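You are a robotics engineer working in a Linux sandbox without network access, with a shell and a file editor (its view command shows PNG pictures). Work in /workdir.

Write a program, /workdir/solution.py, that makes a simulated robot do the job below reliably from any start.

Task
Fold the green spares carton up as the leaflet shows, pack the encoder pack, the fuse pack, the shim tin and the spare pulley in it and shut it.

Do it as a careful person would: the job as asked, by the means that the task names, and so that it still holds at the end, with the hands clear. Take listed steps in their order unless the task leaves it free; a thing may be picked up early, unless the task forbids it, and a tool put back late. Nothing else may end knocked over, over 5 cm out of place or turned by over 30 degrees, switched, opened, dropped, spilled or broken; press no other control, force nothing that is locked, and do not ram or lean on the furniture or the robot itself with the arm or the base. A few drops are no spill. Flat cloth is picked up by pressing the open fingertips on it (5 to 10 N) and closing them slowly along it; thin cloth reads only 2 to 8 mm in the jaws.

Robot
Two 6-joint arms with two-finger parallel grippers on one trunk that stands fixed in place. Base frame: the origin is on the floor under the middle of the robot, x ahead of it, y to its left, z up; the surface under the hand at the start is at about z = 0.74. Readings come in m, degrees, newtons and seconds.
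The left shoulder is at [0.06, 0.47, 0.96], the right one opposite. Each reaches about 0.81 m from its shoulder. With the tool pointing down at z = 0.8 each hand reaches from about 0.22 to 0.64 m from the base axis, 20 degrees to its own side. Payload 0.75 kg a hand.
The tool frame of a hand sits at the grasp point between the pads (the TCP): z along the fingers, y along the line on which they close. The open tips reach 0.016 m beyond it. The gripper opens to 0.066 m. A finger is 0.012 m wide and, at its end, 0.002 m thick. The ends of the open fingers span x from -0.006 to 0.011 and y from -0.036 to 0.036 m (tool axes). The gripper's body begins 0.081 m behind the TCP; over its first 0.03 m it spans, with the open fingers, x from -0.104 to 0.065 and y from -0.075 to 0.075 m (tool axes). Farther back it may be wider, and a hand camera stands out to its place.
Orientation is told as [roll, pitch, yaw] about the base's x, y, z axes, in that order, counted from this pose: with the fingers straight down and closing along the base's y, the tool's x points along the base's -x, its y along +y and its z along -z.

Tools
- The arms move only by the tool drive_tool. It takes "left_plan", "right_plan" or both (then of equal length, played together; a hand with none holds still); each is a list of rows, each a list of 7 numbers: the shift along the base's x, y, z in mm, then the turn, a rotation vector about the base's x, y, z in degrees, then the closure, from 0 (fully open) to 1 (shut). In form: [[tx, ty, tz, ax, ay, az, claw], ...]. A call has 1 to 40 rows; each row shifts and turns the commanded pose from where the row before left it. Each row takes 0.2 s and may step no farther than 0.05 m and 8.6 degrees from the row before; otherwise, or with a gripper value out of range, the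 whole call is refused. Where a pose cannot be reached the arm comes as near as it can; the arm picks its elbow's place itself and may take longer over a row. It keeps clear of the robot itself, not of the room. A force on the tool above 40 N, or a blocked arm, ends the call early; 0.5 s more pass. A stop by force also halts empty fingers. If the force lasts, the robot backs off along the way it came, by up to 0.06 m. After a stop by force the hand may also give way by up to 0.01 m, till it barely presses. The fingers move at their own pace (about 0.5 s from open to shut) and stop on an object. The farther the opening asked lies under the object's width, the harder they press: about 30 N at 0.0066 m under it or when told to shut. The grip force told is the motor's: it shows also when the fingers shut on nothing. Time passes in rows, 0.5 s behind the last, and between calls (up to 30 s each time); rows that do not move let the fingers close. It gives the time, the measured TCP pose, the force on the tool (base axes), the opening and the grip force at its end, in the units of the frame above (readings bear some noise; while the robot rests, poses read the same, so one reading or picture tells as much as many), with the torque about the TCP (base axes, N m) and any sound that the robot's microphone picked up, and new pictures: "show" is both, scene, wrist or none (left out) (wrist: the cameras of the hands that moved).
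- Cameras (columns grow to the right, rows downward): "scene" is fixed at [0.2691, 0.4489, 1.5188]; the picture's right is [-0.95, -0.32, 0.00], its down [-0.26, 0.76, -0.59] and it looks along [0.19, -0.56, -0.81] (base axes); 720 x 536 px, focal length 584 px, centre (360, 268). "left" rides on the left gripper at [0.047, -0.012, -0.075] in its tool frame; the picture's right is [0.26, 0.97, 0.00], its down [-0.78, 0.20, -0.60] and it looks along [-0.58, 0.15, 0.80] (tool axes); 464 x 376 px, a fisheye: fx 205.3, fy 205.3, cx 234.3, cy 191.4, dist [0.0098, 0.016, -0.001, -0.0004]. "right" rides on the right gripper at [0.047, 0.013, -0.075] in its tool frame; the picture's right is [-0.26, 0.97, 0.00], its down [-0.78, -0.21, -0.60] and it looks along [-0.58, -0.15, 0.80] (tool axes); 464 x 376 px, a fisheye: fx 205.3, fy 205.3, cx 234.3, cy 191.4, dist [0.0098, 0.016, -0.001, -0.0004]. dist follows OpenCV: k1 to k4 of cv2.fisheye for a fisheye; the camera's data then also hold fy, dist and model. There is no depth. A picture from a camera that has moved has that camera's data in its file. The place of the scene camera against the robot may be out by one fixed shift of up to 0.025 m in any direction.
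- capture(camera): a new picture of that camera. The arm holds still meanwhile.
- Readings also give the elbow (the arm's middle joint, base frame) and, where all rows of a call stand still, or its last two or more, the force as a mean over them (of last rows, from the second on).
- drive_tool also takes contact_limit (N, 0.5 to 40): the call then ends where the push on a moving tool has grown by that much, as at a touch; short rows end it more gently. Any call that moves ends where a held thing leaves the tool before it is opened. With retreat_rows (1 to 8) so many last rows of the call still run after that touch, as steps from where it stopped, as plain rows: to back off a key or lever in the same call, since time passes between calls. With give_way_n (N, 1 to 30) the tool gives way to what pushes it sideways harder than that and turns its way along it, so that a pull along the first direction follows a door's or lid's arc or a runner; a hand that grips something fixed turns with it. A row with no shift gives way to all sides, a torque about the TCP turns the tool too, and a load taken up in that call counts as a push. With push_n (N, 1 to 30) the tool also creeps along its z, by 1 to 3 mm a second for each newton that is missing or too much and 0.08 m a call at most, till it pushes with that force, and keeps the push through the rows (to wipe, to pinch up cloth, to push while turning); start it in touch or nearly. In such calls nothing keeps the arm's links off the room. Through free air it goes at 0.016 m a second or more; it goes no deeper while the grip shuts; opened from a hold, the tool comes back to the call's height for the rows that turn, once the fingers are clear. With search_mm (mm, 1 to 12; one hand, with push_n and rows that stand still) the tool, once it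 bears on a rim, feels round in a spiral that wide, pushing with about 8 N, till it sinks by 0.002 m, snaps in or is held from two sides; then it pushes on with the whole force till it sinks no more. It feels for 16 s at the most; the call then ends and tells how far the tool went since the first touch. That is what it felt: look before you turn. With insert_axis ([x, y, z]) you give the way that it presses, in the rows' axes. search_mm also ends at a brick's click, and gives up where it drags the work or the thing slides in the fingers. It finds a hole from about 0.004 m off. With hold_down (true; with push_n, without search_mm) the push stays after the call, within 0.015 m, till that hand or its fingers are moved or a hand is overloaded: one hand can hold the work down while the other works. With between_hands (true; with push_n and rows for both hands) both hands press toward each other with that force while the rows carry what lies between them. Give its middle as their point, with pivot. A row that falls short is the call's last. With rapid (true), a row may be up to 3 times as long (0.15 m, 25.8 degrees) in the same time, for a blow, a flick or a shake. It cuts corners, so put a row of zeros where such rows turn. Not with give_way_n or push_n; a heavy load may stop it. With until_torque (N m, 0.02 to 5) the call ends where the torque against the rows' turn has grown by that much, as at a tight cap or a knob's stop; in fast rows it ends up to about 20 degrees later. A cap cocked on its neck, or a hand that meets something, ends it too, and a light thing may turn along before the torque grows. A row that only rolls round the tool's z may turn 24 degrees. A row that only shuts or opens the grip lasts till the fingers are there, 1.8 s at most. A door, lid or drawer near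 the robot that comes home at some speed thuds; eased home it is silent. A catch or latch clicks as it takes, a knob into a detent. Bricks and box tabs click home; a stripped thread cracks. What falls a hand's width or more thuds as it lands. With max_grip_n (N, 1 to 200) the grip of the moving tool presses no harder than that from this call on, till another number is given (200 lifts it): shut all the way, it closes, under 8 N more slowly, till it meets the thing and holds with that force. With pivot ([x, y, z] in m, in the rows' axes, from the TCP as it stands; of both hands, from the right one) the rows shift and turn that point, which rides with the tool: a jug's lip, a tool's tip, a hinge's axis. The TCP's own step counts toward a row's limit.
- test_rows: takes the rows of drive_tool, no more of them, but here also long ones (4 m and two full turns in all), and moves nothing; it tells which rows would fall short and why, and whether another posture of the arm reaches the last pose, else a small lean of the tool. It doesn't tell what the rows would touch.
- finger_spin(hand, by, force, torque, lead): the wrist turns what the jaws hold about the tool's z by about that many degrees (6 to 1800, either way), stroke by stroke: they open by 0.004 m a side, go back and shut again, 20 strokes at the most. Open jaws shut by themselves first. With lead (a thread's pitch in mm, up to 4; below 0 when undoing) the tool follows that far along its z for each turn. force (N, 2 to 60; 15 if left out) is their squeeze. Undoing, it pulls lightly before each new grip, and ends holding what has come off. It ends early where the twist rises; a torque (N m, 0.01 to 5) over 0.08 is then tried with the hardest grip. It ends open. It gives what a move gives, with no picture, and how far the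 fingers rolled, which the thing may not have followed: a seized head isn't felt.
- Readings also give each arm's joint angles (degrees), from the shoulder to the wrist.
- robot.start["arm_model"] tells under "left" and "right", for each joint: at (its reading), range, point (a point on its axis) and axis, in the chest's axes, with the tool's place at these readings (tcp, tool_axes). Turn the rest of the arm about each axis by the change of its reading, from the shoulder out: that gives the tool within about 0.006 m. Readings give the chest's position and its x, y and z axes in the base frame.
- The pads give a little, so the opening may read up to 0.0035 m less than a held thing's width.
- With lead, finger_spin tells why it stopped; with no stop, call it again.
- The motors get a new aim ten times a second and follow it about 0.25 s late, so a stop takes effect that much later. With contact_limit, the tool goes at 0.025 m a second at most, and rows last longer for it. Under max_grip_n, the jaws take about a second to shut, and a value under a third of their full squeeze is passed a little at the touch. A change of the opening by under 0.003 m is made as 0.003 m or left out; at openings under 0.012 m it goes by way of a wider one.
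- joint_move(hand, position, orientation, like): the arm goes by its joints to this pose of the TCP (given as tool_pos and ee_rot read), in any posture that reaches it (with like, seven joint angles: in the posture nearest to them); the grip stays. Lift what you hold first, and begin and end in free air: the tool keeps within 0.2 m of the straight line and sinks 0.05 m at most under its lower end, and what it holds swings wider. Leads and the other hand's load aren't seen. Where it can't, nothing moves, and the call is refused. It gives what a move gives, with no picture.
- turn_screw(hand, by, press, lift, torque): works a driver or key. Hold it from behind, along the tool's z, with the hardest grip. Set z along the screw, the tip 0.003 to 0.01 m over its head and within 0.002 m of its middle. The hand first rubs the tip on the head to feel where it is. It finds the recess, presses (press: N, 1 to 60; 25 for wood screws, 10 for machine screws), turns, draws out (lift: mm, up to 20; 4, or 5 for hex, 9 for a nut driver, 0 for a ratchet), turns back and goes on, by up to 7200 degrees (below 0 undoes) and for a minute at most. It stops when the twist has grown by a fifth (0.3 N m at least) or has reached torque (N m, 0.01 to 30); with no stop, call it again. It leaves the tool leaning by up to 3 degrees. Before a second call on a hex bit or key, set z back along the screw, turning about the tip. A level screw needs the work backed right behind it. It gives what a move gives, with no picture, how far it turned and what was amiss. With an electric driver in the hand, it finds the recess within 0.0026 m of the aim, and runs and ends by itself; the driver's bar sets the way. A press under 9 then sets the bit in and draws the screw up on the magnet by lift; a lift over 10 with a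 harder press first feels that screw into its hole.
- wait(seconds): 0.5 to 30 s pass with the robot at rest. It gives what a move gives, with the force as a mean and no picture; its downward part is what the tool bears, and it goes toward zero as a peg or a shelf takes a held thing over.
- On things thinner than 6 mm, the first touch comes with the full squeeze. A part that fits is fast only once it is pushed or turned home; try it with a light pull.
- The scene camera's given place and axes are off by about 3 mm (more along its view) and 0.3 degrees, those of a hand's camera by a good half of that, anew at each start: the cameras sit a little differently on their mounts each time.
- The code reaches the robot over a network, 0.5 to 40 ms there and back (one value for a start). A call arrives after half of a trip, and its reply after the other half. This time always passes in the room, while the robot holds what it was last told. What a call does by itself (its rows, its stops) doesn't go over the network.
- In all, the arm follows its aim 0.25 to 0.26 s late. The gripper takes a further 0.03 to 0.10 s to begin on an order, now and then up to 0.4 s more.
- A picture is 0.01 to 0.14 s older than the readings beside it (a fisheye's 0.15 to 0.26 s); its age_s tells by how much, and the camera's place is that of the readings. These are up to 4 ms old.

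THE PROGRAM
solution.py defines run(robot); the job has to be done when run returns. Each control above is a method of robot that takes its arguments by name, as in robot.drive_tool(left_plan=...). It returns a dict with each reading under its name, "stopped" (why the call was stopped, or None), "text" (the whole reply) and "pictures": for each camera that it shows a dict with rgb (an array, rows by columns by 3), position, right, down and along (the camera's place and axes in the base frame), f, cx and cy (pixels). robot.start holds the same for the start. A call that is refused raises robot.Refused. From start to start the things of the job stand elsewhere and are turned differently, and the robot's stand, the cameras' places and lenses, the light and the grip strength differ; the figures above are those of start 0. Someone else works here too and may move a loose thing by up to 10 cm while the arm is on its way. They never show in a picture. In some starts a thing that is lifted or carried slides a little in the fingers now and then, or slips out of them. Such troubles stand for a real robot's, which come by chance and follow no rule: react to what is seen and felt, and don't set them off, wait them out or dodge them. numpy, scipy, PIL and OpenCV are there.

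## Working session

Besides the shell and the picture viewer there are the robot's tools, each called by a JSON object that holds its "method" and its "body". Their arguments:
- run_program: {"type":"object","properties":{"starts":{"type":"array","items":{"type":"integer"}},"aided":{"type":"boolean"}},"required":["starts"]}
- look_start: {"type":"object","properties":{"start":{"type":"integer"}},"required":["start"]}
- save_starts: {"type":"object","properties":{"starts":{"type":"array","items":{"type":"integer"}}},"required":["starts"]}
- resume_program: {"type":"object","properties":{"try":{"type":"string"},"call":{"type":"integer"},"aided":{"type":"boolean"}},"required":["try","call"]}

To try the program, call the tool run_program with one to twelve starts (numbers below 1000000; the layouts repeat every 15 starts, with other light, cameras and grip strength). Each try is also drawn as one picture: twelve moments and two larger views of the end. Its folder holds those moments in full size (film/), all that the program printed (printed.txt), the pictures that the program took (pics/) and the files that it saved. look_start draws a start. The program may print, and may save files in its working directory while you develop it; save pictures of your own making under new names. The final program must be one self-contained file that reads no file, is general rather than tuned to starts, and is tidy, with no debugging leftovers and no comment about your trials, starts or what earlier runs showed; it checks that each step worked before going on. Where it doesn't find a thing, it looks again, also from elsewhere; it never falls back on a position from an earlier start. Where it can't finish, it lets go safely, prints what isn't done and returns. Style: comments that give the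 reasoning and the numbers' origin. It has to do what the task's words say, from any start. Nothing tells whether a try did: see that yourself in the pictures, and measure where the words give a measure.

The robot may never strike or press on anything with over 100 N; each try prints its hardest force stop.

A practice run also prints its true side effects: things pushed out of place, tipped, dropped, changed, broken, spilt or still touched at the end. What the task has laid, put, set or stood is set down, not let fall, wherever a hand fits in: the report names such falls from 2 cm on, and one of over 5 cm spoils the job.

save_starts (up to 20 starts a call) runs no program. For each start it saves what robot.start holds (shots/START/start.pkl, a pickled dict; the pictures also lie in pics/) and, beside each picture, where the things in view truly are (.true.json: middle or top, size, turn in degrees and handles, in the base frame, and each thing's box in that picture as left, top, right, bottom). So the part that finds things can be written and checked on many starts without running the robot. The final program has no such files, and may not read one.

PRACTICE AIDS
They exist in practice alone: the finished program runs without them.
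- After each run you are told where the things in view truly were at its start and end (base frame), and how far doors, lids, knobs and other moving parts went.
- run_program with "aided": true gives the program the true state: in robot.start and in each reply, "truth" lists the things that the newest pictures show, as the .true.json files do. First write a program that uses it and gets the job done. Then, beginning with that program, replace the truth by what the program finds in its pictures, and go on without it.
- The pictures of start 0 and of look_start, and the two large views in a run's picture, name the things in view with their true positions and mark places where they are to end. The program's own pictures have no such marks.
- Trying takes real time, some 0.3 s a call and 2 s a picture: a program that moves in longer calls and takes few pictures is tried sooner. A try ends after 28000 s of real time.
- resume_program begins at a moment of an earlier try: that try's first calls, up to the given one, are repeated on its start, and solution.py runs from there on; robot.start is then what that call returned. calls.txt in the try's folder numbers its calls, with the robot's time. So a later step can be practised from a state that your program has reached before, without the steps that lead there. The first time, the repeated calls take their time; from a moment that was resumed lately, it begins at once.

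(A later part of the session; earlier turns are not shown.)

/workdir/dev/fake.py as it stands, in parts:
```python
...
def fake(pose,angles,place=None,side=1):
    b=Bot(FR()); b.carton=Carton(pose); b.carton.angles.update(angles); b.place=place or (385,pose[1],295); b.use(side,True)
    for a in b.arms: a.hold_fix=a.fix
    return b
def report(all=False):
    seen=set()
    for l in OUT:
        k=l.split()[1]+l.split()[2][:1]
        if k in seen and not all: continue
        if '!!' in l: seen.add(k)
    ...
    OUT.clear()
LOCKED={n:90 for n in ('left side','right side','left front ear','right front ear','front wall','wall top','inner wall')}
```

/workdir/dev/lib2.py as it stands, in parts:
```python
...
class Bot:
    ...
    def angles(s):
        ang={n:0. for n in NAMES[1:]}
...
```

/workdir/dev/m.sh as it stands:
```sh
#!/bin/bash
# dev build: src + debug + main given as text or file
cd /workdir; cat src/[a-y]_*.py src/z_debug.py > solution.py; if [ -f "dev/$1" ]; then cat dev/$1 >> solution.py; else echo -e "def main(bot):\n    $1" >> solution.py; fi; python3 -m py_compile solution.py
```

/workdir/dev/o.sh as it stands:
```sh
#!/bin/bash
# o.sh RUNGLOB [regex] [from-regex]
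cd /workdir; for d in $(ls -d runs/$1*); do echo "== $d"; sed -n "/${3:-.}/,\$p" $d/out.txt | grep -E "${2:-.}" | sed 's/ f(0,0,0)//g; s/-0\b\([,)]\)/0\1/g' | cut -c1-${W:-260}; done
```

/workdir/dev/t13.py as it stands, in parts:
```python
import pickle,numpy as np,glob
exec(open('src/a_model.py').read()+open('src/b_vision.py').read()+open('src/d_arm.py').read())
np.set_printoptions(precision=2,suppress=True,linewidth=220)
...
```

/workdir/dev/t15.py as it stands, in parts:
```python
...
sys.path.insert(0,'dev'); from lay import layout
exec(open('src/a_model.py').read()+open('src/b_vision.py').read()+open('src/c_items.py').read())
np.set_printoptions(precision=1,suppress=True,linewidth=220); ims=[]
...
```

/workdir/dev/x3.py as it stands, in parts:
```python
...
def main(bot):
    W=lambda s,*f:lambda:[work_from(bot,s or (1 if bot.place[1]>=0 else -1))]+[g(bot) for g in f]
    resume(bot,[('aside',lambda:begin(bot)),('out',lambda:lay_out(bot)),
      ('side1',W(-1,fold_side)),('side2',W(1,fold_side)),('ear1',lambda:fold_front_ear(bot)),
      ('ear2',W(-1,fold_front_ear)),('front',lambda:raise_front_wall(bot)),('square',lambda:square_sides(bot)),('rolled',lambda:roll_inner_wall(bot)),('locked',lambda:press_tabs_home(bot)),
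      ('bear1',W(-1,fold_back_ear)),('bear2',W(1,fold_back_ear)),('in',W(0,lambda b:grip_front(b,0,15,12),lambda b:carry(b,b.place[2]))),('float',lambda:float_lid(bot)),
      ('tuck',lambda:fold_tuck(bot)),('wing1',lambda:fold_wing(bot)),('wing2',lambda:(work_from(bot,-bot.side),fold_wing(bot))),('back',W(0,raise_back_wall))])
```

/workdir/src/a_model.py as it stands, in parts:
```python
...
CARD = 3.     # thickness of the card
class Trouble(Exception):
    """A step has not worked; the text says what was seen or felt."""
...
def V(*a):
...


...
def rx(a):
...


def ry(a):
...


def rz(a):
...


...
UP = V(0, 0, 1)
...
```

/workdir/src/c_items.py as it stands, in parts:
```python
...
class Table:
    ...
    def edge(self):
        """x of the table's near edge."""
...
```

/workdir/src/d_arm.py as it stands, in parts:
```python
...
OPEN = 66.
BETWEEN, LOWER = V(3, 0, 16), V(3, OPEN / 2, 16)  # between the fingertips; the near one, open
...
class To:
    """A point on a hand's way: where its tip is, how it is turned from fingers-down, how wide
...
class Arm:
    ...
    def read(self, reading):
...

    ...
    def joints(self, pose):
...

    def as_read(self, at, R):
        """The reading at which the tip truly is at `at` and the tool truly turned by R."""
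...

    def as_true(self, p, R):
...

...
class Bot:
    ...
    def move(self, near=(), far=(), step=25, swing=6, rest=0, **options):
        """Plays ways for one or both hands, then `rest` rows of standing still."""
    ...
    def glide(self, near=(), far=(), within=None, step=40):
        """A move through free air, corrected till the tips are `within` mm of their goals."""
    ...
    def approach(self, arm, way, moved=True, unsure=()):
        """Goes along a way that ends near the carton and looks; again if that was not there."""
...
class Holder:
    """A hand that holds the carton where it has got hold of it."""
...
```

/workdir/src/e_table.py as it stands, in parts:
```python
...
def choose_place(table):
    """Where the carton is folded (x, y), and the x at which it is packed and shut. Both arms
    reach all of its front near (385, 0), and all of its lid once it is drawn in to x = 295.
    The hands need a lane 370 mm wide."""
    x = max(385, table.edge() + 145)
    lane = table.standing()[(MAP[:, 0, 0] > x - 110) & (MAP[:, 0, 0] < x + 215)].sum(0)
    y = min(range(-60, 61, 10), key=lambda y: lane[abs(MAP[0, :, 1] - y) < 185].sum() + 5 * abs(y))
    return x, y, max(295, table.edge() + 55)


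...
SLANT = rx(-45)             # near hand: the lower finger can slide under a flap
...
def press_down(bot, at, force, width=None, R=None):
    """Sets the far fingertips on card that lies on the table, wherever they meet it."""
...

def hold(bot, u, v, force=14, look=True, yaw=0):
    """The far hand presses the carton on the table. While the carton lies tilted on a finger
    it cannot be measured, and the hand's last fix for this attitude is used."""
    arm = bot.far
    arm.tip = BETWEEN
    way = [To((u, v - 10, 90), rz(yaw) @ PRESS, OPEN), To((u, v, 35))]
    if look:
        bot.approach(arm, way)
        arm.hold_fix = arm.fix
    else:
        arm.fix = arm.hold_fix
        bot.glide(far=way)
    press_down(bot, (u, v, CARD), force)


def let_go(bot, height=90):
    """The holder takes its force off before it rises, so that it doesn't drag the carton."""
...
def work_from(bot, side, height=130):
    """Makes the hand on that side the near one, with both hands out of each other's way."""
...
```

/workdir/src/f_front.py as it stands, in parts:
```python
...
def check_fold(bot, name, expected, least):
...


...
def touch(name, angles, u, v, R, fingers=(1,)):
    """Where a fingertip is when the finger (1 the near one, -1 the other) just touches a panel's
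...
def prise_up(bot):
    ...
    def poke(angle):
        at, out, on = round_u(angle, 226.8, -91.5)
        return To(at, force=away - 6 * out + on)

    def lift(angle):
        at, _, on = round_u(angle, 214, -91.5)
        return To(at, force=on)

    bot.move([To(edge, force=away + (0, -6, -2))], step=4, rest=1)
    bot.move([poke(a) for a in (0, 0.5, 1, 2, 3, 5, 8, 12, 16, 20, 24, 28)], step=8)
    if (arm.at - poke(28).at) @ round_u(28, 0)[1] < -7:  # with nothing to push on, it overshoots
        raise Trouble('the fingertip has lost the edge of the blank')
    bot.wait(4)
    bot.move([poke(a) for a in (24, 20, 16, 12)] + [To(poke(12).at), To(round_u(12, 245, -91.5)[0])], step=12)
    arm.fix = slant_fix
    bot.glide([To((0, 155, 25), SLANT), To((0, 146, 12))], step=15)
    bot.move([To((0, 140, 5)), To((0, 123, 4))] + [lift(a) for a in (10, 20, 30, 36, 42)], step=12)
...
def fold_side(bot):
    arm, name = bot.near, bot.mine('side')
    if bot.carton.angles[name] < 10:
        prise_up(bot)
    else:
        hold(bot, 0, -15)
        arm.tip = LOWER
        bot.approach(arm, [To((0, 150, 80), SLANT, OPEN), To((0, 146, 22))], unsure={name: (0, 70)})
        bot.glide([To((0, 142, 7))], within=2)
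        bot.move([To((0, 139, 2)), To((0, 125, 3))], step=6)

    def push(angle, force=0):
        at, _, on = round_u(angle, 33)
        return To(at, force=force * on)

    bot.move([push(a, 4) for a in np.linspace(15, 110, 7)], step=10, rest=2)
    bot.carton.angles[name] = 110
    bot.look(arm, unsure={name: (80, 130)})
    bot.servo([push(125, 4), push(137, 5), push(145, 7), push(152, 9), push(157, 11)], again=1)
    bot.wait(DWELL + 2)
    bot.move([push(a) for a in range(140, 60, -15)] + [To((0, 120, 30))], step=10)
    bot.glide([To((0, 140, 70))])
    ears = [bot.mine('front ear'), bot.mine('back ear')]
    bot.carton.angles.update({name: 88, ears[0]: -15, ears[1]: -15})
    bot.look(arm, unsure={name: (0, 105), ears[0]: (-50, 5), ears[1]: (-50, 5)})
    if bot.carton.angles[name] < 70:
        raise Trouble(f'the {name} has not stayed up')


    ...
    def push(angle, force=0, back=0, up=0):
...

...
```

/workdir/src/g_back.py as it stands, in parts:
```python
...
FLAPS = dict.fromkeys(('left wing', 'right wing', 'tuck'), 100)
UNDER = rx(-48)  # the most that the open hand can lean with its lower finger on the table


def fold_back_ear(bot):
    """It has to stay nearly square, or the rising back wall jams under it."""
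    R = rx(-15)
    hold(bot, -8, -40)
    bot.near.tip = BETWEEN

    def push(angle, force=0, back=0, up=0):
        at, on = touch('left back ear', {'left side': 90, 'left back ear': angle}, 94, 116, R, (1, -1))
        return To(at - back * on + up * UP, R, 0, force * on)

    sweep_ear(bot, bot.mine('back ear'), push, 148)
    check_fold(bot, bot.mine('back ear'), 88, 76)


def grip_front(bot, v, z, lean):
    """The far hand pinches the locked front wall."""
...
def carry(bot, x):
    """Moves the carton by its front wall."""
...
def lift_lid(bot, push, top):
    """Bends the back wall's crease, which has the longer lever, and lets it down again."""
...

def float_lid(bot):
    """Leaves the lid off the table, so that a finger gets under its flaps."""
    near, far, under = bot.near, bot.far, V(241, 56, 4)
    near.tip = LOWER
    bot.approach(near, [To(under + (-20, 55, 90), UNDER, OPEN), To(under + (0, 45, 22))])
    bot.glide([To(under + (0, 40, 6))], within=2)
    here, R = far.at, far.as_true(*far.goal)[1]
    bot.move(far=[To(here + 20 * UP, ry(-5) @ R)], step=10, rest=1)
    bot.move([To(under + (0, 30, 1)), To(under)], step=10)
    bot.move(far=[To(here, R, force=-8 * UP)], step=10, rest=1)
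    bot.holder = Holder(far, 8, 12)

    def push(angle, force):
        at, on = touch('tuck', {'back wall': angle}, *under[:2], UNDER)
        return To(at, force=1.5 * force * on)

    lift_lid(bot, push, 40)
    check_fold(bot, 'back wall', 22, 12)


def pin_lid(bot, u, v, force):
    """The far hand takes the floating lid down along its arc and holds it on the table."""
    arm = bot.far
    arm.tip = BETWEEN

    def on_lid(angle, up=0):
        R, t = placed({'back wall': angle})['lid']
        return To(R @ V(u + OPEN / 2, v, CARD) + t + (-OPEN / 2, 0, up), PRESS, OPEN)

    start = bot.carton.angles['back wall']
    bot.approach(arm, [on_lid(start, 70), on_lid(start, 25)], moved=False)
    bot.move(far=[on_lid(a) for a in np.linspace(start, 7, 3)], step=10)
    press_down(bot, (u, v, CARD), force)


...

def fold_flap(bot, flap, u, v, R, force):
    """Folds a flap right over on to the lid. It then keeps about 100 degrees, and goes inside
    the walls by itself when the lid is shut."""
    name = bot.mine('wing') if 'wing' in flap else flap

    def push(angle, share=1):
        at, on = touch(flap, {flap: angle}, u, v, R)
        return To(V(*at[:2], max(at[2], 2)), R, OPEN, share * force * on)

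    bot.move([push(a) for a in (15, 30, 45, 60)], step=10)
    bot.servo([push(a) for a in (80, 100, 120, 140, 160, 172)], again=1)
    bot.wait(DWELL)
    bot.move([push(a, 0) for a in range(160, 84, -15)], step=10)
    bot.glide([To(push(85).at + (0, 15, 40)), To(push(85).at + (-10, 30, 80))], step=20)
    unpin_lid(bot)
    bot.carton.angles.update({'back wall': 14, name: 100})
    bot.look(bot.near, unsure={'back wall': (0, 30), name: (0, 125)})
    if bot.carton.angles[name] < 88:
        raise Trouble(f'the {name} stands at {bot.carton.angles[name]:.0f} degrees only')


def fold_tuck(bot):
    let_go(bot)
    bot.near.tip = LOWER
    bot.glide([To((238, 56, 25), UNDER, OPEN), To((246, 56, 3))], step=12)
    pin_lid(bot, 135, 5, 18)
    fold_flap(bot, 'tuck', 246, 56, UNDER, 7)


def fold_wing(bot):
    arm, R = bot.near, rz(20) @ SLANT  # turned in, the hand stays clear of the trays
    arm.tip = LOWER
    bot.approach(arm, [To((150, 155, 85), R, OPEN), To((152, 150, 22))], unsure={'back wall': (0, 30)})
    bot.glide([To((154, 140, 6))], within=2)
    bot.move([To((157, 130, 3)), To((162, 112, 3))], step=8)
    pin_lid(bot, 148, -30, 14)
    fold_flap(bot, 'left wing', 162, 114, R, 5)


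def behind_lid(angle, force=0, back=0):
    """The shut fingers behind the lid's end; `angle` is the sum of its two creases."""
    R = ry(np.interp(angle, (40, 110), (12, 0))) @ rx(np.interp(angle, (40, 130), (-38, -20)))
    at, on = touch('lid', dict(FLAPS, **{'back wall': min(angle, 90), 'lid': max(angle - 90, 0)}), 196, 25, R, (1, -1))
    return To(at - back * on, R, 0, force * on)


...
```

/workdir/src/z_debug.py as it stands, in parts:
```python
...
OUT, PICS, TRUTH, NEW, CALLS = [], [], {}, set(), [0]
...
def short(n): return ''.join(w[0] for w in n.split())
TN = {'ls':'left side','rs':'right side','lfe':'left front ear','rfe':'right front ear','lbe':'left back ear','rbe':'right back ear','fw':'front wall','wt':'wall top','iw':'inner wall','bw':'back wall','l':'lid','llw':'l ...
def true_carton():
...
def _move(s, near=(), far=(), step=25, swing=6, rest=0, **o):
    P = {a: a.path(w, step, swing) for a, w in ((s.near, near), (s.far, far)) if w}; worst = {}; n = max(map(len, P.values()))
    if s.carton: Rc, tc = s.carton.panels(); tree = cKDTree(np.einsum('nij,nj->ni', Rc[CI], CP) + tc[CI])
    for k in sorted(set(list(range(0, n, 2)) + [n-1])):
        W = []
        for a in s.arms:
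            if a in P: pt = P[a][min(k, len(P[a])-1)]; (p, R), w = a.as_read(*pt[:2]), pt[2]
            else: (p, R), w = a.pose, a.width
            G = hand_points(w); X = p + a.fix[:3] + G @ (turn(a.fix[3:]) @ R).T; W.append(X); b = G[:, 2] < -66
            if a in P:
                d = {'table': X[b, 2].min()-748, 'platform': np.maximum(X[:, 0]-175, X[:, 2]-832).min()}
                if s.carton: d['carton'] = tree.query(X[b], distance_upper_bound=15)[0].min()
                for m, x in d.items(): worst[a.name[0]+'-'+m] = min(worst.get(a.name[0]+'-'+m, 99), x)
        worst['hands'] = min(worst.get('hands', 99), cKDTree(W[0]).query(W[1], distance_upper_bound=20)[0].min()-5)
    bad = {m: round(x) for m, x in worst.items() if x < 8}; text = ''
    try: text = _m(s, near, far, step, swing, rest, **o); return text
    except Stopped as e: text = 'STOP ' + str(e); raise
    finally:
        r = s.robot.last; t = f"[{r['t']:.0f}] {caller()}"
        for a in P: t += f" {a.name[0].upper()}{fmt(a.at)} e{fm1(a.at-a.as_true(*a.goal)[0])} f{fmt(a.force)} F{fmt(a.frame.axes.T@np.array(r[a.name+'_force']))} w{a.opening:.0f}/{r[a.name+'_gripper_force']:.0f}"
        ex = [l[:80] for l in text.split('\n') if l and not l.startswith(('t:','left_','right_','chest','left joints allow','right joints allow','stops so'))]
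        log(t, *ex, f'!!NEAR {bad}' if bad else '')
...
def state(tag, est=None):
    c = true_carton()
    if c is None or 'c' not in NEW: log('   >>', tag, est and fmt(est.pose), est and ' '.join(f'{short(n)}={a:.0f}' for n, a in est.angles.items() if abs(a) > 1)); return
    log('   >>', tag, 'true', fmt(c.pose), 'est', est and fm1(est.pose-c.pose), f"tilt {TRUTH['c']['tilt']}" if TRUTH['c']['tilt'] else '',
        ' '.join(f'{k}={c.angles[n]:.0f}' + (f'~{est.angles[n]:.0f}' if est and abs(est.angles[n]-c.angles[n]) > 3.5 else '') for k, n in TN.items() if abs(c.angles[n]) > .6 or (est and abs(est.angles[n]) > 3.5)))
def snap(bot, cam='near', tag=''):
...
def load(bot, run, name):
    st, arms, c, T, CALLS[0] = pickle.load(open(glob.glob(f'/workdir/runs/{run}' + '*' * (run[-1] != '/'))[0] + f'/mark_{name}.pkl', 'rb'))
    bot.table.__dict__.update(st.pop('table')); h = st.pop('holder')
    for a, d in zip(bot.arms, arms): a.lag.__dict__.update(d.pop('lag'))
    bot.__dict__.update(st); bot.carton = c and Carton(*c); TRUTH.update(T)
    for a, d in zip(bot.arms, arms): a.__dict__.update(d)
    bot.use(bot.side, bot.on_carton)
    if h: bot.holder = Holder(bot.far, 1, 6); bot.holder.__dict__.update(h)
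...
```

```bash
cd /workdir; cat > dev/ed.py <<'E'
def sub(f, a, b, n=1):
    f = '/workdir/' + {'A':'src/a_model.py','B':'src/b_vision.py','C':'src/c_items.py','D':'src/d_arm.py','E':'src/e_table.py','F':'src/f_front.py','G':'src/g_back.py','H':'src/h_shut.py','I':'src/i_run.py','Z':'src/z_debug.py'}.get(f, f)
    s = open(f).read()
    assert s.count(a) == n, (f, a, s.count(a))
    open(f, 'w').write(s.replace(a, b))
E
python3 - <<'E'
exec(open('/workdir/dev/ed.py').read())
sub('Z', "ex = [l[:80]", "ex = [l.replace('approached as far as the arm can','')[:170]")
sub('F', "push(145, 7), push(152, 9), push(157, 11)], again=1)", "push(145, 7), push(152, 8)], again=1)")
sub('F', '''    if bot.carton.angles[name] < 70:
        raise Trouble(f'the {name} has not stayed up')
''', '''    if bot.carton.angles[name] < 85:
        raise Trouble(f'the {name} has not stayed up')
    # A side that leans in would dig its ear into the base: the inner finger draws it out a little.
    bot.glide([To((0, 130, 60), rx(-12))])
    bot.move([To((0, 130, 16)), To((0, 168, 16), force=(0, 1, 0)), To((0, 150, 16)), To((0, 150, 60))], step=10)
    bot.carton.angles[name] -= 12
''')
sub('F', "return To(at, force=away - 6 * out + on)", "return To(at, force=away - 8 * out + on)")
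sub('F', "force=away + (0, -6, -2))", "force=away + (0, -8, -3))")
sub('E', "def hold(bot, u, v, force=14, look=True, yaw=0):", "def hold(bot, u, v, force=14, look=True, yaw=0, width=OPEN):")
sub('E', "To((u, v, 35))]\n    if look:", "To((u, v, 35 if width == OPEN else 55))]\n    if look:")
sub('E', "    press_down(bot, (u, v, CARD), force)\n\n\ndef let_go", "    bot.move(far=[To(width=width)])\n    press_down(bot, (u, v, CARD), force)\n\n\ndef let_go")
sub('E', "max(295, table.edge() + 55)", "max(310, table.edge() + 55)")
sub('G', "hold(bot, -8, -40)", "hold(bot, -2, -35, width=24)")
sub('G', "push, 148)", "push, 159)")
sub('G', "'back ear'), 88, 76)", "'back ear'), 92, 86)")
sub('dev/x3.py', "carry(b,b.place[2])", "carry(b,max(310,b.place[2]))")
E
sed -i 's#runs/\$1\*#runs/$1*#; s#for d in \$(ls -d runs/\$1\*)#for d in $(ls -d runs/$1* | grep -E "^runs/${1%\\$}$( [[ $1 =~ start[0-9]+$ ]] \&\& echo \\$)")#' dev/o.sh; cat dev/o.sh; dev/m.sh x3.py; dev/o.sh 048_start1 'FAIL|STOP'
```

```text
#!/bin/bash
# o.sh RUNGLOB [regex] [from-regex]
cd /workdir; for d in $(ls -d runs/$1* | grep -E "^runs/${1%\$}$( [[ $1 =~ start[0-9]+$ ]] && echo \$)"); do echo "== $d"; sed -n "/${3:-.}/,\$p" $d/out.txt | grep -E "${2:-.}" | sed 's/ f(0,0,0)//g; s/-0\b\([,)]\)/0\1/g' | cut -c1-${W:-260}; done
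== runs/048_start1
[150] fold_side:1342 R(-3,60,15) e(0.0,0.0,0.0) F(-2,2,6) w66/0 L(-3,-17,6) e(0.0,0.0,0.0) F(-2,-3,2) w66/0 STOP stopped in row 1 (right hand): the force on the tool passed its limit at 40 
FAIL stopped in row 1 (right hand): the force on the tool passed its limit at 40 N (the readings are from after the stop); the commanded pose is now the measured one 860
```

{"method": "resume_program", "body": {"try": "048_start13", "call": 247, "aided": true}}

```text
start 13: the program ran to its end; ended at 541 s after 67 calls; force stops 0; side effects: kit box flap is still touched; picture: runs/049_start13/film.png
truly, at the start (base frame, m): green spares carton middle [0.401, -0.005, 0.741], turned -90.0 degrees; encoder pack middle [0.282, 0.165, 0.749], turned -58.0 degrees; green spares carton inside top [0.403, -0.005, 0.743], turned -90.0 degrees; fuse pack middle [0.343, -0.231, 0.749], turned -85.0 degrees; shim tin middle [0.512, -0.162, 0.749], turned 178.0 degrees; spare pulley middle [0.508, 0.212, 0.748], turned -80.0 degrees; green spares carton left front ear middle [0.315, 0.108, 0.741], turned to -0.0 degrees (shut 90.0, open 0.0); green spares carton left side middle [0.4, 0.109, 0.741], turned to 0.0 degrees (shut 90.0, open 0.0); green spares carton front wall middle [0.318, -0.005, 0.741], turned to -0.0 degrees (shut 90.0, open 0.0); green spares carton wall top middle [0.293, -0.005, 0.741], turned to -0.0 degrees (shut 90.0, open 0.0); green spares carton inner wall middle [0.269, -0.005, 0.741], turned to 0.0 degrees (shut 90.0, open 0.0); green spares carton left back ear middle [0.483, 0.109, 0.741], turned to 0.0 degrees (shut 90.0, open 0.0); green spares carton right front ear middle [0.316, -0.118, 0.741], turned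 to -0.0 degrees (shut 90.0, open 0.0); green spares carton right side middle [0.402, -0.118, 0.741], turned to 0.0 degrees (shut 90.0, open 0.0); yellow tray middle [0.405, 0.32, 0.752], turned -180.0 degrees; green spares carton back wall middle [0.484, -0.004, 0.741], turned to -0.0 degrees (shut 90.0, open 0.0)
truly, at the end (base frame, m): green spares carton middle [0.316, -0.005, 0.746], turned -91.0 degrees; encoder pack middle [0.266, 0.253, 0.749], turned -1.0 degrees; green spares carton inside top [0.318, -0.005, 0.747], turned -91.0 degrees; fuse pack middle [0.347, -0.248, 0.749], turned 1.0 degrees; shim tin middle [0.375, -0.329, 0.749], turned 178.0 degrees; spare pulley middle [0.541, 0.251, 0.748], turned -80.0 degrees; green spares carton lid flap middle [0.542, -0.011, 0.806], turned to 1.0 degrees (shut 90.0, open 0.0); green spares carton wall top middle [0.255, -0.004, 0.785], turned to 89.8 degrees (shut 90.0, open 0.0); green spares carton front wall middle [0.253, -0.004, 0.763], turned to 89.3 degrees (shut 90.0, open 0.0); green spares carton left lid wing middle [0.477, 0.094, 0.783], turned to 1.3 degrees (shut 90.0, open 0.0); green spares carton lid middle [0.472, -0.009, 0.781], turned to 2.6 degrees (shut 90.0, open 0.0); green spares carton right side middle [0.313, -0.096, 0.767], turned to 91.7 degrees (shut 90.0, open 0.0); green spares carton left side middle [0.317, 0.086, 0.767], turned to 91.7 degrees (shut 90.0, open 0.0); green spares carton right back ear middle [0.371, -0.073, 0.77], turned to 91.5 degrees (shut 90.0, open 0.0); green spares carton left back ear middle [0.373, 0.06, 0.77], turned to 92.5 degrees (shut 90.0, open 0.0); green spares carton back wall middle [0.398, -0.007, 0.756], turned to 12.7 degrees (shut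 90.0, open 0.0)
truly, parts that move: green spares carton left front ear turns from 90 (shut) to 0 (open) degrees: -0 at the start, -78.9 to 136.2 on the way, 89.6 at the end; green spares carton left side turns from 90 (shut) to 0 (open) degrees: 0 at the start, 0 to 161.1 on the way, 91.7 at the end; green spares carton front wall turns from 90 (shut) to 0 (open) degrees: -0 at the start, -0 to 90.7 on the way, 89.3 at the end; green spares carton wall top turns from 90 (shut) to 0 (open) degrees: -0 at the start, -0 to 98.4 on the way, 89.8 at the end; green spares carton inner wall turns from 90 (shut) to 0 (open) degrees: 0 at the start, 0 to 108.3 on the way, 89.3 at the end; green spares carton left back ear turns from 90 (shut) to 0 (open) degrees: 0 at the start, -78.9 to 159 on the way, 92.5 at the end; green spares carton right front ear turns from 90 (shut) to 0 (open) degrees: -0 at the start, -78.9 to 141.9 on the way, 89.6 at the end; green spares carton right side turns from 90 (shut) to 0 (open) degrees: 0 at the start, 0 to 161.2 on the way, 91.7 at the end
```

```bash
cd /workdir; sed -i "s/for k, n in TN.items() if abs(c.angles\[n\]) > .6 or (est and abs(est.angles\[n\]) > 3.5)))/for k, n in TN.items() if (abs(c.angles[n]) > 2.5 and not (c.angles['inner wall'] > 80 and abs(c.angles[n] - 90) < 3 and k in 'ls rs lfe rfe fw wt iw'.split())) or (est and abs(est.angles[n] - c.angles[n]) > 3.5)))/" src/z_debug.py; W=420 dev/o.sh 049_start13 '>>|MARK' | sed 's/ls=9. rs=9. lfe=90 rfe=90//; s/fw=89 wt=90 iw=89//' | head -14 | cut -c1-150;  W=260 dev/o.sh 049_start13 . 'MARK in' | sed 's/ls=9. rs=9. lfe=90 rfe=90//; s/fw=89 wt=90 iw=89//'
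```

```text
== runs/049_start13
   >> #0 hold:1188 l m0.77 fix(-2.8,0.2,-1.7,1.1,0.0,-1.1) true (386,5,0) est (-0.2,0.5,-0.1)   lbe=-45 rbe=-45  llw=1
   >> #1 sweep_ear:1365 r m0.90 fix(-0.8,-2.1,-0.7,-1.8,2.6,-0.7) true (387,5,0) est (-1.9,2.2,0.4)   lbe=-45 rbe=-45  llw=1
   >> #2 dwell true (387,5,0) est None   lbe=-45 rbe=156  llw=1
   >> #3 fold_back_ear:1523 r m0.90 fix(-0.8,-2.0,-1.8,-2.6,2.1,-0.7) true (387,5,0) est (-1.7,1.6,0.4)   lbe=-45 rbe=92  llw=1
MARK bear1 call 267 t 454.6
   >> #4 hold:1188 r m0.87 fix(-1.8,-1.6,-1.9,-1.0,3.5,-0.4) true (387,5,0) est (1.0,-0.2,-0.5)   lbe=-45 rbe=92  llw=1
   >> #5 sweep_ear:1365 l m0.88 fix(-0.7,-1.1,-1.8,1.0,-0.6,-1.1) true (387,5,0) est (-0.8,-2.1,-0.5)   lbe=-45 rbe=92  llw=1
   >> #6 dwell true (386,5,0) est None   lbe=157 rbe=92  llw=1
   >> #7 fold_back_ear:1523 l m0.85 fix(-1.0,-1.7,-2.5,1.1,-0.7,-1.2) true (386,5,0) est (-0.2,-2.2,-0.4)   lbe=93 rbe=92  llw=1
MARK bear2 call 289 t 494.6
   >> #8 grip_front:1531 r m0.89 fix(0.2,-4.5,0.1,-2.0,1.8,-1.3) true (386,5,0) est (-2.1,2.9,0.0)   lbe=93 rbe=92 fw=89~85 wt=90 iw=89 llw=1
MARK in call 298 t 512.6
   >> #9 float_lid:1564 l m0.89 fix(-3.6,-1.7,-7.9,2.0,0.9,-1.4) true (318,-3,-1) est (-0.8,2.2,-0.9) tilt 2  lbe=92 rbe=92 fw=89~85 wt=90 iw=90 llw=1
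== runs/049_start13
MARK in call 298 t 512.6
[515] float_lid:1564 L(241,102,27) e(-0.3,0.8,0.8) F(-10,6,3) w66/0 
   >> #9 float_lid:1564 l m0.89 fix(-3.6,-1.7,-7.9,2.0,0.9,-1.4) true (318,-3,-1) est (-0.8,2.2,-0.9) tilt 2  lbe=92 rbe=92 fw=89~85 wt=90 iw=90 llw=1
[516] float_lid:1565 L(240,94,10) e(-0.7,-1.6,0.1) F(-14,5,4) w66/0 
[517] float_lid:1567 R(-62,0,39) e(0.3,0.5,-0.9) F(4,10,-4) w8/33 
[519] float_lid:1568 L(241,55,6) e(-0.1,-0.7,2.1) F(-14,8,3) w66/0 
[520] float_lid:1569 R(-64,-4,20) e(-1.4,-3.7,-0.1) f(0,0,-8) F(-4,-11,16) w8/33 
[523] lift_lid:1554 L(228,57,69) e(-0.2,1.1,-2.6) f(-1,0,1) F(16,-8,-6) w66/1 
[524] lift_lid:1555 L(212,57,99) e(0.8,1.1,-3.2) f(-1,0,1) F(17,-7,-4) w66/0 R(-64,-4,20) e(-1.6,-3.2,-0.2) f(0,0,-8) F(-5,-9,16) w8/33 
[524] lift_lid:1555 L(211,58,100) e(0.3,1.0,-2.4) f(-2,1,2) F(8,-4,-5) w66/0 R(-64,-4,20) e(-1.6,-3.0,-0.0) f(1,-1,-8) F(-6,-11,14) w8/33 
   >> #10 dwell true (317,-5,-1) est None tilt 4  lbe=92 rbe=92 fw=90 wt=91 iw=90 l=12 llw=1 lf=1
[536] lift_lid:1557 L(237,59,51) e(1.5,2.9,1.3) F(-15,7,3) w66/0 
   >> #11 float_lid:1577 l m0.86 fix(-2.3,-1.5,-3.6,1.6,-0.5,-0.8) true (317,-5,-1) est (2.0,5.0,-1.5) tilt 3  lbe=92 rbe=92 fw=90~85 wt=91 iw=90 bw=-1~22 l=3 llw=1 lf=1
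MARK float call 312 t 537.0
[539] let_go:1202 R(-65,-4,29) e(0.4,0.5,0.3) F(1,2,-5) w30/0 
[541] let_go:1203 R(-65,-14,90) e(0.1,-0.1,-0.2) F(3,7,-4) w30/0 
[541] fold_tuck:1625 L(237,60,55) e(1.6,2.3,1.1) F(-5,3,2) w66/0 
FAIL the left arm cannot reach 810
END t=541 calls=314 pics=12 real=151 cpu=3 from 16:15:10
```

```bash
cd /workdir; cat > /tmp/t.py <<'E'
exec(open('/workdir/dev/fake.py').read())
for x in (300,320):
  for y in (-30,0,30):
    b=fake((x,y,0),LOCKED); a=b.near; a.tip=LOWER
    print(x,y,*[f'{yaw}/{lean}:{a.joints(a.as_read(V(246,56,2),rz(yaw)@rx(-lean)))[1:3].round()}' for yaw in (0,15,30) for lean in (48,40)])
E
python3 /tmp/t.py; grep -a -o 'out of reach.\{0,300\}' runs/048_start13/printed.txt runs/048_start13/calls.txt | head -2; sed -n '303,305p' runs/048_start13/calls.txt | cut -c1-300
```

```text
300 -30 0/48:[66. 46.] 0/40:[69. 37.] 15/48:[59. 61.] 15/40:[62. 52.] 30/48:[56. 69.] 30/40:[58. 60.]
300 0 0/48:[62. 54.] 0/40:[64. 48.] 15/48:[56. 67.] 15/40:[58. 60.] 30/48:[52. 75.] 30/40:[54. 67.]
300 30 0/48:[59. 61.] 0/40:[60. 56.] 15/48:[53. 73.] 15/40:[54. 67.] 30/48:[50. 81.] 30/40:[51. 74.]
320 -30 0/48:[73. 32.] 0/40:[82. 11.] 15/48:[63. 52.] 15/40:[67. 42.] 30/48:[59. 62.] 30/40:[62. 52.]
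320 0 0/48:[67. 44.] 0/40:[69. 36.] 15/48:[60. 60.] 15/40:[62. 52.] 30/48:[55. 69.] 30/40:[58. 60.]
320 30 0/48:[63. 52.] 0/40:[64. 47.] 15/48:[57. 66.] 15/40:[58. 60.] 30/48:[53. 75.] 30/40:[54. 67.]
303 518.1 s drive_tool
304 519.0 s drive_tool
305 521.5 s drive_tool
```

```bash
cd /workdir; python3 - <<'E'
exec(open('/workdir/dev/ed.py').read())
s=open('src/g_back.py').read()
a=s.index('def float_lid'); b=s.index('def pin_lid')
s=s[:a]+'''def float_lid(bot):
    """Leaves the lid off the table, so that a finger gets under its flaps."""
    near, far, under = bot.near, bot.far, V(243, 56, 4)
    near.tip, here, R = LOWER, far.at, far.as_true(*far.goal)[1]
    bot.move(far=[To(width=20)], rest=1)  # in the fingers it stands askew
    bot.approach(near, [To(under + (-30, 55, 90), TURNED_IN, OPEN), To(under + (-10, 45, 22))])
    here = far.at
    bot.glide([To(under + (-10, 42, 6))], within=2)
    bot.move(far=[To(here, width=0), To(), To(), To(here + 20 * UP, ry(-5) @ R)], step=10, rest=1)
    bot.move([To(under + (-8, 30, 1)), To(under)], step=10)
    bot.move(far=[To(here, R, force=-6 * UP)], step=10, rest=1)
    bot.holder = Holder(far, 6, 12)

    def push(angle, force):
        at, on = touch('tuck', {'back wall': angle}, *under[:2], TURNED_IN)
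        return To(at, force=1.5 * force * on)

    lift_lid(bot, push, 48)
    bot.move([push(a, 0) for a in (18, 12, 6)] + [To((246, 56, 3))], step=12)
    let_go(bot)
    check_fold(bot, 'back wall', 12, 4)


'''+s[b:]
a=s.index('def fold_tuck'); b=s.index('def fold_wing')
s=s[:a]+'''def fold_tuck(bot):
    bot.glide([To((246, 56, 3))], within=2)
    pin_lid(bot, 135, 5, 18)
    fold_flap(bot, 'tuck', 246, 56, TURNED_IN, 7)


'''+s[b:]
s=s.replace("lower finger on the table\n","lower finger on the table\nTURNED_IN = rz(22) @ UNDER  # reaches farther, and stays clear of the trays\n")
open('src/g_back.py','w').write(s)
E
cat > /tmp/t.py <<'E'
exec(open('/workdir/dev/fake.py').read())
for side,y in ((1,-5),(-1,0),(1,30)):
    b=fake((317,y,0),dict(LOCKED,**{'left back ear':92,'right back ear':92}),side=side)
    work_from(b,side); grip_front(b,0,15,12); OUT.clear()
    for f in (float_lid,fold_tuck,fold_wing,lambda b:work_from(b,-side),fold_wing,lambda b:work_from(b,side),raise_back_wall):
        try: f(b)
        except Trouble as e: print(f,e)
    report(); print()
E
python3 /tmp/t.py | head -50; dev/m.sh x3.py
```

```text
   !!JOINT get_behind_lid:1659 left (-32,69,33,-40,70,-25) d595 jump2 5
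   !!JOINT lift_lid:1555 left (-33,63,43,-41,67,-23) d583 jump4 2

   !!JOINT get_behind_lid:1659 right (32,68,35,41,69,24) d593 jump2 5
   !!JOINT lift_lid:1555 right (33,62,44,41,66,22) d581 jump4 2

   !!JOINT get_behind_lid:1659 left (-29,62,47,-42,67,-18) d577 jump1 1
```

{"method": "resume_program", "body": {"try": "049_start13", "call": 298, "aided": true}}

```text
start 13: the program ran to its end; ended at 587 s after 50 calls; force stops 0; side effects: none; picture: runs/050_start13/film.png
truly, at the start (base frame, m): green spares carton middle [0.401, -0.005, 0.741], turned -90.0 degrees; encoder pack middle [0.282, 0.165, 0.749], turned -58.0 degrees; green spares carton inside top [0.403, -0.005, 0.743], turned -90.0 degrees; fuse pack middle [0.343, -0.231, 0.749], turned -85.0 degrees; shim tin middle [0.512, -0.162, 0.749], turned 178.0 degrees; spare pulley middle [0.508, 0.212, 0.748], turned -80.0 degrees; green spares carton left front ear middle [0.315, 0.108, 0.741], turned to -0.0 degrees (shut 90.0, open 0.0); green spares carton left side middle [0.4, 0.109, 0.741], turned to 0.0 degrees (shut 90.0, open 0.0); green spares carton front wall middle [0.318, -0.005, 0.741], turned to -0.0 degrees (shut 90.0, open 0.0); green spares carton wall top middle [0.293, -0.005, 0.741], turned to -0.0 degrees (shut 90.0, open 0.0); green spares carton inner wall middle [0.269, -0.005, 0.741], turned to 0.0 degrees (shut 90.0, open 0.0); green spares carton left back ear middle [0.483, 0.109, 0.741], turned to 0.0 degrees (shut 90.0, open 0.0); green spares carton right front ear middle [0.316, -0.118, 0.741], turned to -0.0 degrees (shut 90.0, open 0.0); green spares carton right side middle [0.402, -0.118, 0.741], turned to 0.0 degrees (shut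 90.0, open 0.0); yellow tray middle [0.405, 0.32, 0.752], turned -180.0 degrees; green spares carton back wall middle [0.484, -0.004, 0.741], turned to -0.0 degrees (shut 90.0, open 0.0)
truly, at the end (base frame, m): green spares carton middle [0.314, -0.01, 0.741], turned -95.0 degrees; encoder pack middle [0.266, 0.253, 0.749], turned -1.0 degrees; green spares carton inside top [0.315, -0.01, 0.743], turned -95.0 degrees; fuse pack middle [0.347, -0.248, 0.749], turned 1.0 degrees; shim tin middle [0.375, -0.329, 0.749], turned 178.0 degrees; spare pulley middle [0.541, 0.251, 0.748], turned -80.0 degrees; green spares carton lid middle [0.473, -0.025, 0.757], turned to 0.0 degrees (shut 90.0, open 0.0); green spares carton right back ear middle [0.365, -0.082, 0.762], turned to 91.4 degrees (shut 90.0, open 0.0); green spares carton back wall middle [0.396, -0.018, 0.745], turned to 8.9 degrees (shut 90.0, open 0.0); green spares carton left lid wing middle [0.485, 0.077, 0.757], turned to 0.2 degrees (shut 90.0, open 0.0); green spares carton right lid wing middle [0.466, -0.128, 0.757], turned to 0.1 degrees (shut 90.0, open 0.0); green spares carton lid flap middle [0.545, -0.032, 0.768], turned to 0.7 degrees (shut 90.0, open 0.0); green spares carton left back ear middle [0.377, 0.051, 0.762], turned to 92.4 degrees (shut 90.0, open 0.0); green spares carton right side middle [0.305, -0.101, 0.763], turned to 91.7 degrees (shut 90.0, open 0.0); green spares carton left side middle [0.322, 0.08, 0.763], turned to 91.7 degrees (shut 90.0, open 0.0); green spares carton wall top middle [0.255, -0.005, 0.785], turned to 88.4 degrees (shut 90.0, open 0.0)
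truly, parts that move: green spares carton left front ear turns from 90 (shut) to 0 (open) degrees: -0 at the start, -0 to -0 on the way, -0 at the end; green spares carton left side turns from 90 (shut) to 0 (open) degrees: 0 at the start, 0 to 91.8 on the way, 91.7 at the end; green spares carton front wall turns from 90 (shut) to 0 (open) degrees: -0 at the start, -0 to 90.5 on the way, 89.3 at the end; green spares carton wall top turns from 90 (shut) to 0 (open) degrees: -0 at the start, -0 to 90.5 on the way, 88.4 at the end; green spares carton inner wall turns from 90 (shut) to 0 (open) degrees: 0 at the start, 0 to 91.1 on the way, 90.6 at the end; green spares carton left back ear turns from 90 (shut) to 0 (open) degrees: 0 at the start, -45.2 to 159 on the way, 92.4 at the end; green spares carton right front ear turns from 90 (shut) to 0 (open) degrees: -0 at the start, -0 to -0 on the way, -0 at the end; green spares carton right side turns from 90 (shut) to 0 (open) degrees: 0 at the start, 0 to 91.8 on the way, 91.7 at the end
```

```bash
cd /workdir; W=200 dev/o.sh 050_start13 . 
```

```text
== runs/050_start13
FROM /workdir/runs/049_start13/out.txt in
[514] float_lid:1565 R(-58,0,17) e(-0.5,-2.0,-3.7) F(0,0,1) w20/0 
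[516] float_lid:1566 L(231,100,26) e(-1.6,-1.0,-0.0) F(-8,4,4) w66/0 
   >> #0 float_lid:1566 l m0.88 fix(-4.1,-1.8,-2.8,1.0,-0.4,-1.5) true (318,-3,-1) est (0.2,2.4,-0.6)  lbe=92 rbe=92 fw=89~85
[517] float_lid:1568 L(233,99,11) e(-0.1,1.4,1.2) F(-9,5,3) w66/0 
[519] float_lid:1569 R(-66,-1,36) e(-0.4,1.1,-0.4) F(4,9,-5) w8/33 
[521] float_lid:1570 L(242,55,4) e(-0.7,-0.6,-0.2) F(-11,7,3) w66/0 
[522] float_lid:1571 R(-67,-5,16) e(-1.7,-3.2,-0.3) f(0,0,-6) F(-3,-8,8) w8/32 
[525] lift_lid:1555 L(227,57,83) e(1.5,1.2,-3.3) f(-1,0,1) F(13,-6,-7) w66/0 
[526] lift_lid:1556 L(206,58,113) e(1.1,1.4,-3.3) f(-1,0,1) F(13,-6,-5) w66/0 R(-67,-5,16) e(-1.3,-2.8,-0.3) f(1,0,-6) F(-6,-10,9) w8/33 
[527] lift_lid:1556 L(205,58,114) e(-0.3,1.8,-2.3) f(-3,1,3) F(6,-2,-5) w66/0 R(-67,-5,16) e(-1.3,-2.8,-0.3) f(1,-1,-6) F(-4,-6,8) w8/33 
   >> #1 dwell true (316,-8,-3) est None tilt 5 lbe=92 rbe=91 l=12
[538] lift_lid:1558 L(235,57,64) e(0.9,1.1,-0.5) F(-10,7,2) w66/1 
[541] float_lid:1579 L(246,56,2) e(0.5,0.4,-0.6) F(8,-4,-4) w65/0 
[543] let_go:1202 R(-64,-3,27) e(1.1,1.1,2.1) F(1,4,-5) w30/0 
[544] let_go:1203 R(-66,-15,92) e(-1.0,-1.0,1.8) F(1,3,-5) w30/0 
   >> #2 float_lid:1581 l m0.72 fix(-1.5,-0.9,-2.4,0.9,-0.7,-0.8) true (316,-8,-4) est (1.9,7.0,0.8)  lbe=92 rbe=91 fw=89~85 bw=-0~9
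MARK float call 316 t 545.6
[547] fold_tuck:1627 L(245,55,4) e(-0.9,-1.2,0.7) F(-10,6,3) w66/0 
[553] pin_lid:1594 R(134,7,48) e(0.4,1.5,3.8) F(-2,0,3) w66/0 
   >> #3 pin_lid:1594 r m0.85 fix(0.6,5.5,-3.6,-1.5,2.7,0.4) true (315,-8,-4) est (2.8,6.5,0.4)  lbe=92 rbe=91 fw=89~85 bw=8
[555] pin_lid:1595 R(135,6,20) e(0.5,1.3,4.0) F(-3,-2,4) w66/0 
[556] press_down:1168 R(136,6,17) e(0.9,1.3,4.7) F(-5,-7,5) w66/0 
[557] press_down:1168 R(136,5,14) e(1.1,0.5,2.4) F(2,2,5) w66/0 
[558] press_down:1168 R(135,3,13) e(0.4,-2.0,0.5) F(-3,-3,4) w66/0 
[559] press_down:1169 R(137,3,8) e(1.7,-1.6,5.5) f(0,0,-6) F(-8,-10,18) w65/0 
[561] press_down:1173 R(135,1,6) e(-1.5,-2.1,-2.1) f(0,0,-18) F(4,4,15) w66/0 
[562] press_down:1173 R(135,1,6) e(-0.4,-0.6,-0.3) f(0,0,-18) F(6,7,16) w66/0 
[563] fold_flap:1614 L(254,60,7) e(-0.9,4.1,-5.6) f(-6,0,4) F(20,-7,-10) w66/1 
[564] fold_flap:1615 L(215,28,20) e(-26.5,-27.5,-6.0) f(-7,0,1) F(11,-7,-7) w66/0 R(135,-1,6) e(-0.1,-2.0,-0.5) f(3,0,-18) F(1,7,16) w66/0 
   >> #4 (3,2,1) true (315,-10,-5) est None tilt 9 lbe=92 rbe=91 bw=9
[565] fold_flap:1615 L(220,51,23) e(-8.3,-3.8,-9.0) f(-4,2,0) F(13,-7,-7) w66/0 R(135,-1,6) e(-0.0,-2.0,-0.6) f(3,0,-18) F(5,6,17) w66/0 
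   >> #5 (3,3,3) true (315,-10,-5) est None tilt 9 lbe=92 rbe=91 bw=9
[566] fold_flap:1615 L(208,56,22) e(-4.2,1.4,-8.2) f(-3,3,0) F(11,-7,-6) w66/0 R(135,-1,6) e(0.0,-2.0,-0.6) f(3,1,-18) F(2,6,16) w66/0 
   >> #6 (3,3,6) true (315,-10,-5) est None tilt 9 lbe=92 rbe=91 bw=9
[567] fold_flap:1615 L(203,60,18) e(2.2,5.6,-6.2) f(-1,3,0) F(11,-6,-7) w66/0 R(135,-1,6) e(0.0,-1.9,-0.6) f(3,2,-18) F(2,3,17) w66/0 
   >> #7 (1,4,8) true (315,-10,-5) est None tilt 9 lbe=92 rbe=91 bw=9
[567] fold_flap:1615 L(200,65,12) e(6.6,9.9,-3.5) f(-1,4,2) F(10,-6,-7) w66/0 R(135,-1,6) e(0.0,-2.0,-0.6) f(3,2,-18) F(-1,1,16) w66/0 
   >> #8 (0,3,9) true (315,-10,-5) est None tilt 9 lbe=92 rbe=91 bw=9
[568] fold_flap:1615 L(198,62,11) e(6.9,7.9,1.5) f(-1,3,2) F(5,-4,0) w66/0 R(135,-1,6) e(-0.1,-1.9,-0.5) f(3,3,-18) F(-2,0,17) w66/0 
   >> #9 (1,1,8) true (315,-10,-5) est None tilt 9 lbe=92 rbe=91 bw=9
[569] fold_flap:1615 L(193,59,8) e(2.1,4.7,-0.9) f(0,1,1) F(-8,5,4) w66/0 R(135,0,6) e(-0.1,-1.8,-0.5) f(4,5,-18) F(0,1,17) w66/0 
   >> #10 (2,0,7) true (315,-10,-5) est None tilt 9 lbe=92 rbe=91 bw=9
   >> #11 dwell true (315,-10,-5) est None tilt 9 lbe=92 rbe=91 bw=9
[581] fold_flap:1617 L(239,55,28) e(-0.2,-0.7,0.2) F(-12,6,3) w66/0 
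[583] fold_flap:1618 L(228,85,105) e(-1.1,-1.1,-2.5) F(12,-7,-5) w66/0 
[586] unpin_lid:1601 R(128,-1,48) e(-0.7,-0.9,-3.3) F(7,8,-5) w66/0 
[588] unpin_lid:1602 R(114,-19,116) e(-0.7,1.2,0.1) F(6,7,-3) w66/0 
   >> #12 fold_flap:1621 l m0.82 fix(-2.2,1.7,-3.7,-0.2,-1.6,-2.0) true (314,-10,-5) est (5.3,2.9,-0.8)  lbe=92 rbe=91 fw=89~85 bw=9 lf=1~39
FAIL the tuck stands at 39 degrees only 1623
END t=588 calls=348 pics=13 real=93 cpu=2 from 16:20:54
```

```bash
cd /workdir; python3 - <<'E'
exec(open('/workdir/dev/ed.py').read())
sub('G','def fold_flap(bot, flap, u, v, R, force):','def fold_flap(bot, flap, u, v, attitude, force):')
sub('G','''        at, on = touch(flap, {flap: angle}, u, v, R)
        return To(V(*at[:2], max(at[2], 2)), R, OPEN, share * force * on)
''','''        at, on = touch(flap, {flap: angle}, u, v, attitude(angle))
        return To(V(*at[:2], max(at[2], 2)), attitude(angle), OPEN, share * force * on)
''')
sub('G',"fold_flap(bot, 'tuck', 246, 56, TURNED_IN, 7)","fold_flap(bot, 'tuck', 246, 56, lambda angle: rz(np.interp(angle, (0, 40), (22, 0))) @ UNDER, 7)")
sub('G',"162, 114, R, 5)","162, 114, lambda angle: R, 5)")
sub('G',"    R = ry(np.interp(angle, (40, 110), (12, 0))) @ rx(np.interp(angle, (40, 130), (-38, -20)))","    R = ry(np.interp(angle, (40, 110), (8, 0))) @ rx(np.interp(angle, (40, 130), (-38, -20)))")
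E
cat > /tmp/t.py <<'E'
exec(open('/workdir/dev/fake.py').read())
for a in (15,30,45,60,80,100,120,140,160,172):
    R=rz(np.interp(a, (0, 40), (22, 0))) @ UNDER
    print(a, touch('tuck',{'tuck':a},246,56,R)[0], touch('left wing',{'left wing':a},162,114,rz(20)@SLANT)[0])
for side,y in ((1,-8),):
    b=fake((317,y,-4),dict(LOCKED,**{'left back ear':92,'right back ear':92}),side=side)
    work_from(b,side); grip_front(b,0,15,12); OUT.clear()
    for f in (float_lid,fold_tuck):
        try: f(b)
        except Trouble as e: print(f,e)
    report(); print()
E
python3 /tmp/t.py | head -50; dev/m.sh x3.py
```

```text
15 [251.5  56.  -15.4] [162.  115.3   0.2]
30 [252.3  56.   -2. ] [162.  113.1  10.2]
45 [250.4  56.    8.7] [162.  108.2  18.4]
60 [245.5  56.   18. ] [162.  103.2  23.1]
80 [233.5  56.   27.2] [162.   95.1  27.2]
100 [221.6  56.   30.6] [162.   85.8  28.3]
120 [209.7  56.   29. ] [162.   76.5  26.1]
140 [200.3  56.   24. ] [162.   68.7  20.8]
160 [193.3  56.   15.4] [162.   63.2  13.4]
172 [190.8  56.    9. ] [162.   61.3   8.1]
   !!JOINT lift_lid:1555 left (-33,62,56,-56,34,-11) d560 jump1 2
   !!JOINT float_lid:1579 left (-33,62,56,-56,34,-11) d560 jump1 2
   !!JOINT fold_flap:1614 left (-30,74,27,-48,63,-10) d601 jump4 8
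   !!JOINT fold_flap:1615 left (-31,68,38,-50,60,-6) d589 jump12 1
   !!JOINT fold_flap:1617 left (-31,66,41,-51,59,-5) d586 jump5 2
   !!JOINT fold_flap:1618 left (-30,62,44,-50,60,-5) d581 jump2 2
```

{"method": "resume_program", "body": {"try": "050_start13", "call": 316, "aided": true}}

```text
start 13: the program ran to its end; ended at 563 s after 11 calls; force stops 0; side effects: kit box back is still touched; kit box lid is still touched; kit box flap is still touched; picture: runs/051_start13/film.png
truly, at the start (base frame, m): green spares carton middle [0.401, -0.005, 0.741], turned -90.0 degrees; encoder pack middle [0.282, 0.165, 0.749], turned -58.0 degrees; green spares carton inside top [0.403, -0.005, 0.743], turned -90.0 degrees; fuse pack middle [0.343, -0.231, 0.749], turned -85.0 degrees; shim tin middle [0.512, -0.162, 0.749], turned 178.0 degrees; spare pulley middle [0.508, 0.212, 0.748], turned -80.0 degrees; green spares carton left front ear middle [0.315, 0.108, 0.741], turned to -0.0 degrees (shut 90.0, open 0.0); green spares carton left side middle [0.4, 0.109, 0.741], turned to 0.0 degrees (shut 90.0, open 0.0); green spares carton front wall middle [0.318, -0.005, 0.741], turned to -0.0 degrees (shut 90.0, open 0.0); green spares carton wall top middle [0.293, -0.005, 0.741], turned to -0.0 degrees (shut 90.0, open 0.0); green spares carton inner wall middle [0.269, -0.005, 0.741], turned to 0.0 degrees (shut 90.0, open 0.0); green spares carton left back ear middle [0.483, 0.109, 0.741], turned to 0.0 degrees (shut 90.0, open 0.0); green spares carton right front ear middle [0.316, -0.118, 0.741], turned to -0.0 degrees (shut 90.0, open 0.0); green spares carton right side middle [0.402, -0.118, 0.741], turned to 0.0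 degrees (shut 90.0, open 0.0); yellow tray middle [0.405, 0.32, 0.752], turned -180.0 degrees; green spares carton back wall middle [0.484, -0.004, 0.741], turned to -0.0 degrees (shut 90.0, open 0.0)
truly, at the end (base frame, m): green spares carton middle [0.314, -0.011, 0.751], turned -95.0 degrees; encoder pack middle [0.266, 0.253, 0.749], turned -1.0 degrees; green spares carton inside top [0.316, -0.011, 0.752], turned -95.0 degrees; fuse pack middle [0.347, -0.248, 0.749], turned 1.0 degrees; shim tin middle [0.375, -0.329, 0.749], turned 178.0 degrees; spare pulley middle [0.541, 0.251, 0.748], turned -80.0 degrees; green spares carton lid middle [0.474, -0.024, 0.743], turned to 1.6 degrees (shut 90.0, open 0.0); green spares carton back wall middle [0.396, -0.018, 0.741], turned to 8.5 degrees (shut 90.0, open 0.0); green spares carton lid flap middle [0.547, -0.03, 0.749], turned to 13.2 degrees (shut 90.0, open 0.0); green spares carton right back ear middle [0.368, -0.082, 0.763], turned to 91.4 degrees (shut 90.0, open 0.0); green spares carton right lid wing middle [0.468, -0.127, 0.743], turned to 0.1 degrees (shut 90.0, open 0.0); green spares carton left back ear middle [0.379, 0.05, 0.763], turned to 92.4 degrees (shut 90.0, open 0.0); green spares carton left lid wing middle [0.485, 0.078, 0.743], turned to 0.2 degrees (shut 90.0, open 0.0); green spares carton right side middle [0.31, -0.102, 0.772], turned to 91.7 degrees (shut 90.0, open 0.0); green spares carton left side middle [0.325, 0.079, 0.772], turned to 91.7 degrees (shut 90.0, open 0.0); green spares carton inner wall middle [0.263, -0.007, 0.781], turned to 90.6 degrees (shut 90.0, open 0.0)
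truly, parts that move: green spares carton left front ear turns from 90 (shut) to 0 (open) degrees: -0 at the start, -0 to -0 on the way, -0 at the end; green spares carton left side turns from 90 (shut) to 0 (open) degrees: 0 at the start, 0 to 91.7 on the way, 91.7 at the end; green spares carton front wall turns from 90 (shut) to 0 (open) degrees: -0 at the start, -0 to 90.5 on the way, 89.3 at the end; green spares carton wall top turns from 90 (shut) to 0 (open) degrees: -0 at the start, -0 to 90.5 on the way, 88.4 at the end; green spares carton inner wall turns from 90 (shut) to 0 (open) degrees: 0 at the start, 0 to 91.1 on the way, 90.6 at the end; green spares carton left back ear turns from 90 (shut) to 0 (open) degrees: 0 at the start, 0 to 92.5 on the way, 92.4 at the end; green spares carton right front ear turns from 90 (shut) to 0 (open) degrees: -0 at the start, -0 to -0 on the way, -0 at the end; green spares carton right side turns from 90 (shut) to 0 (open) degrees: 0 at the start, 0 to 91.7 on the way, 91.7 at the end
```

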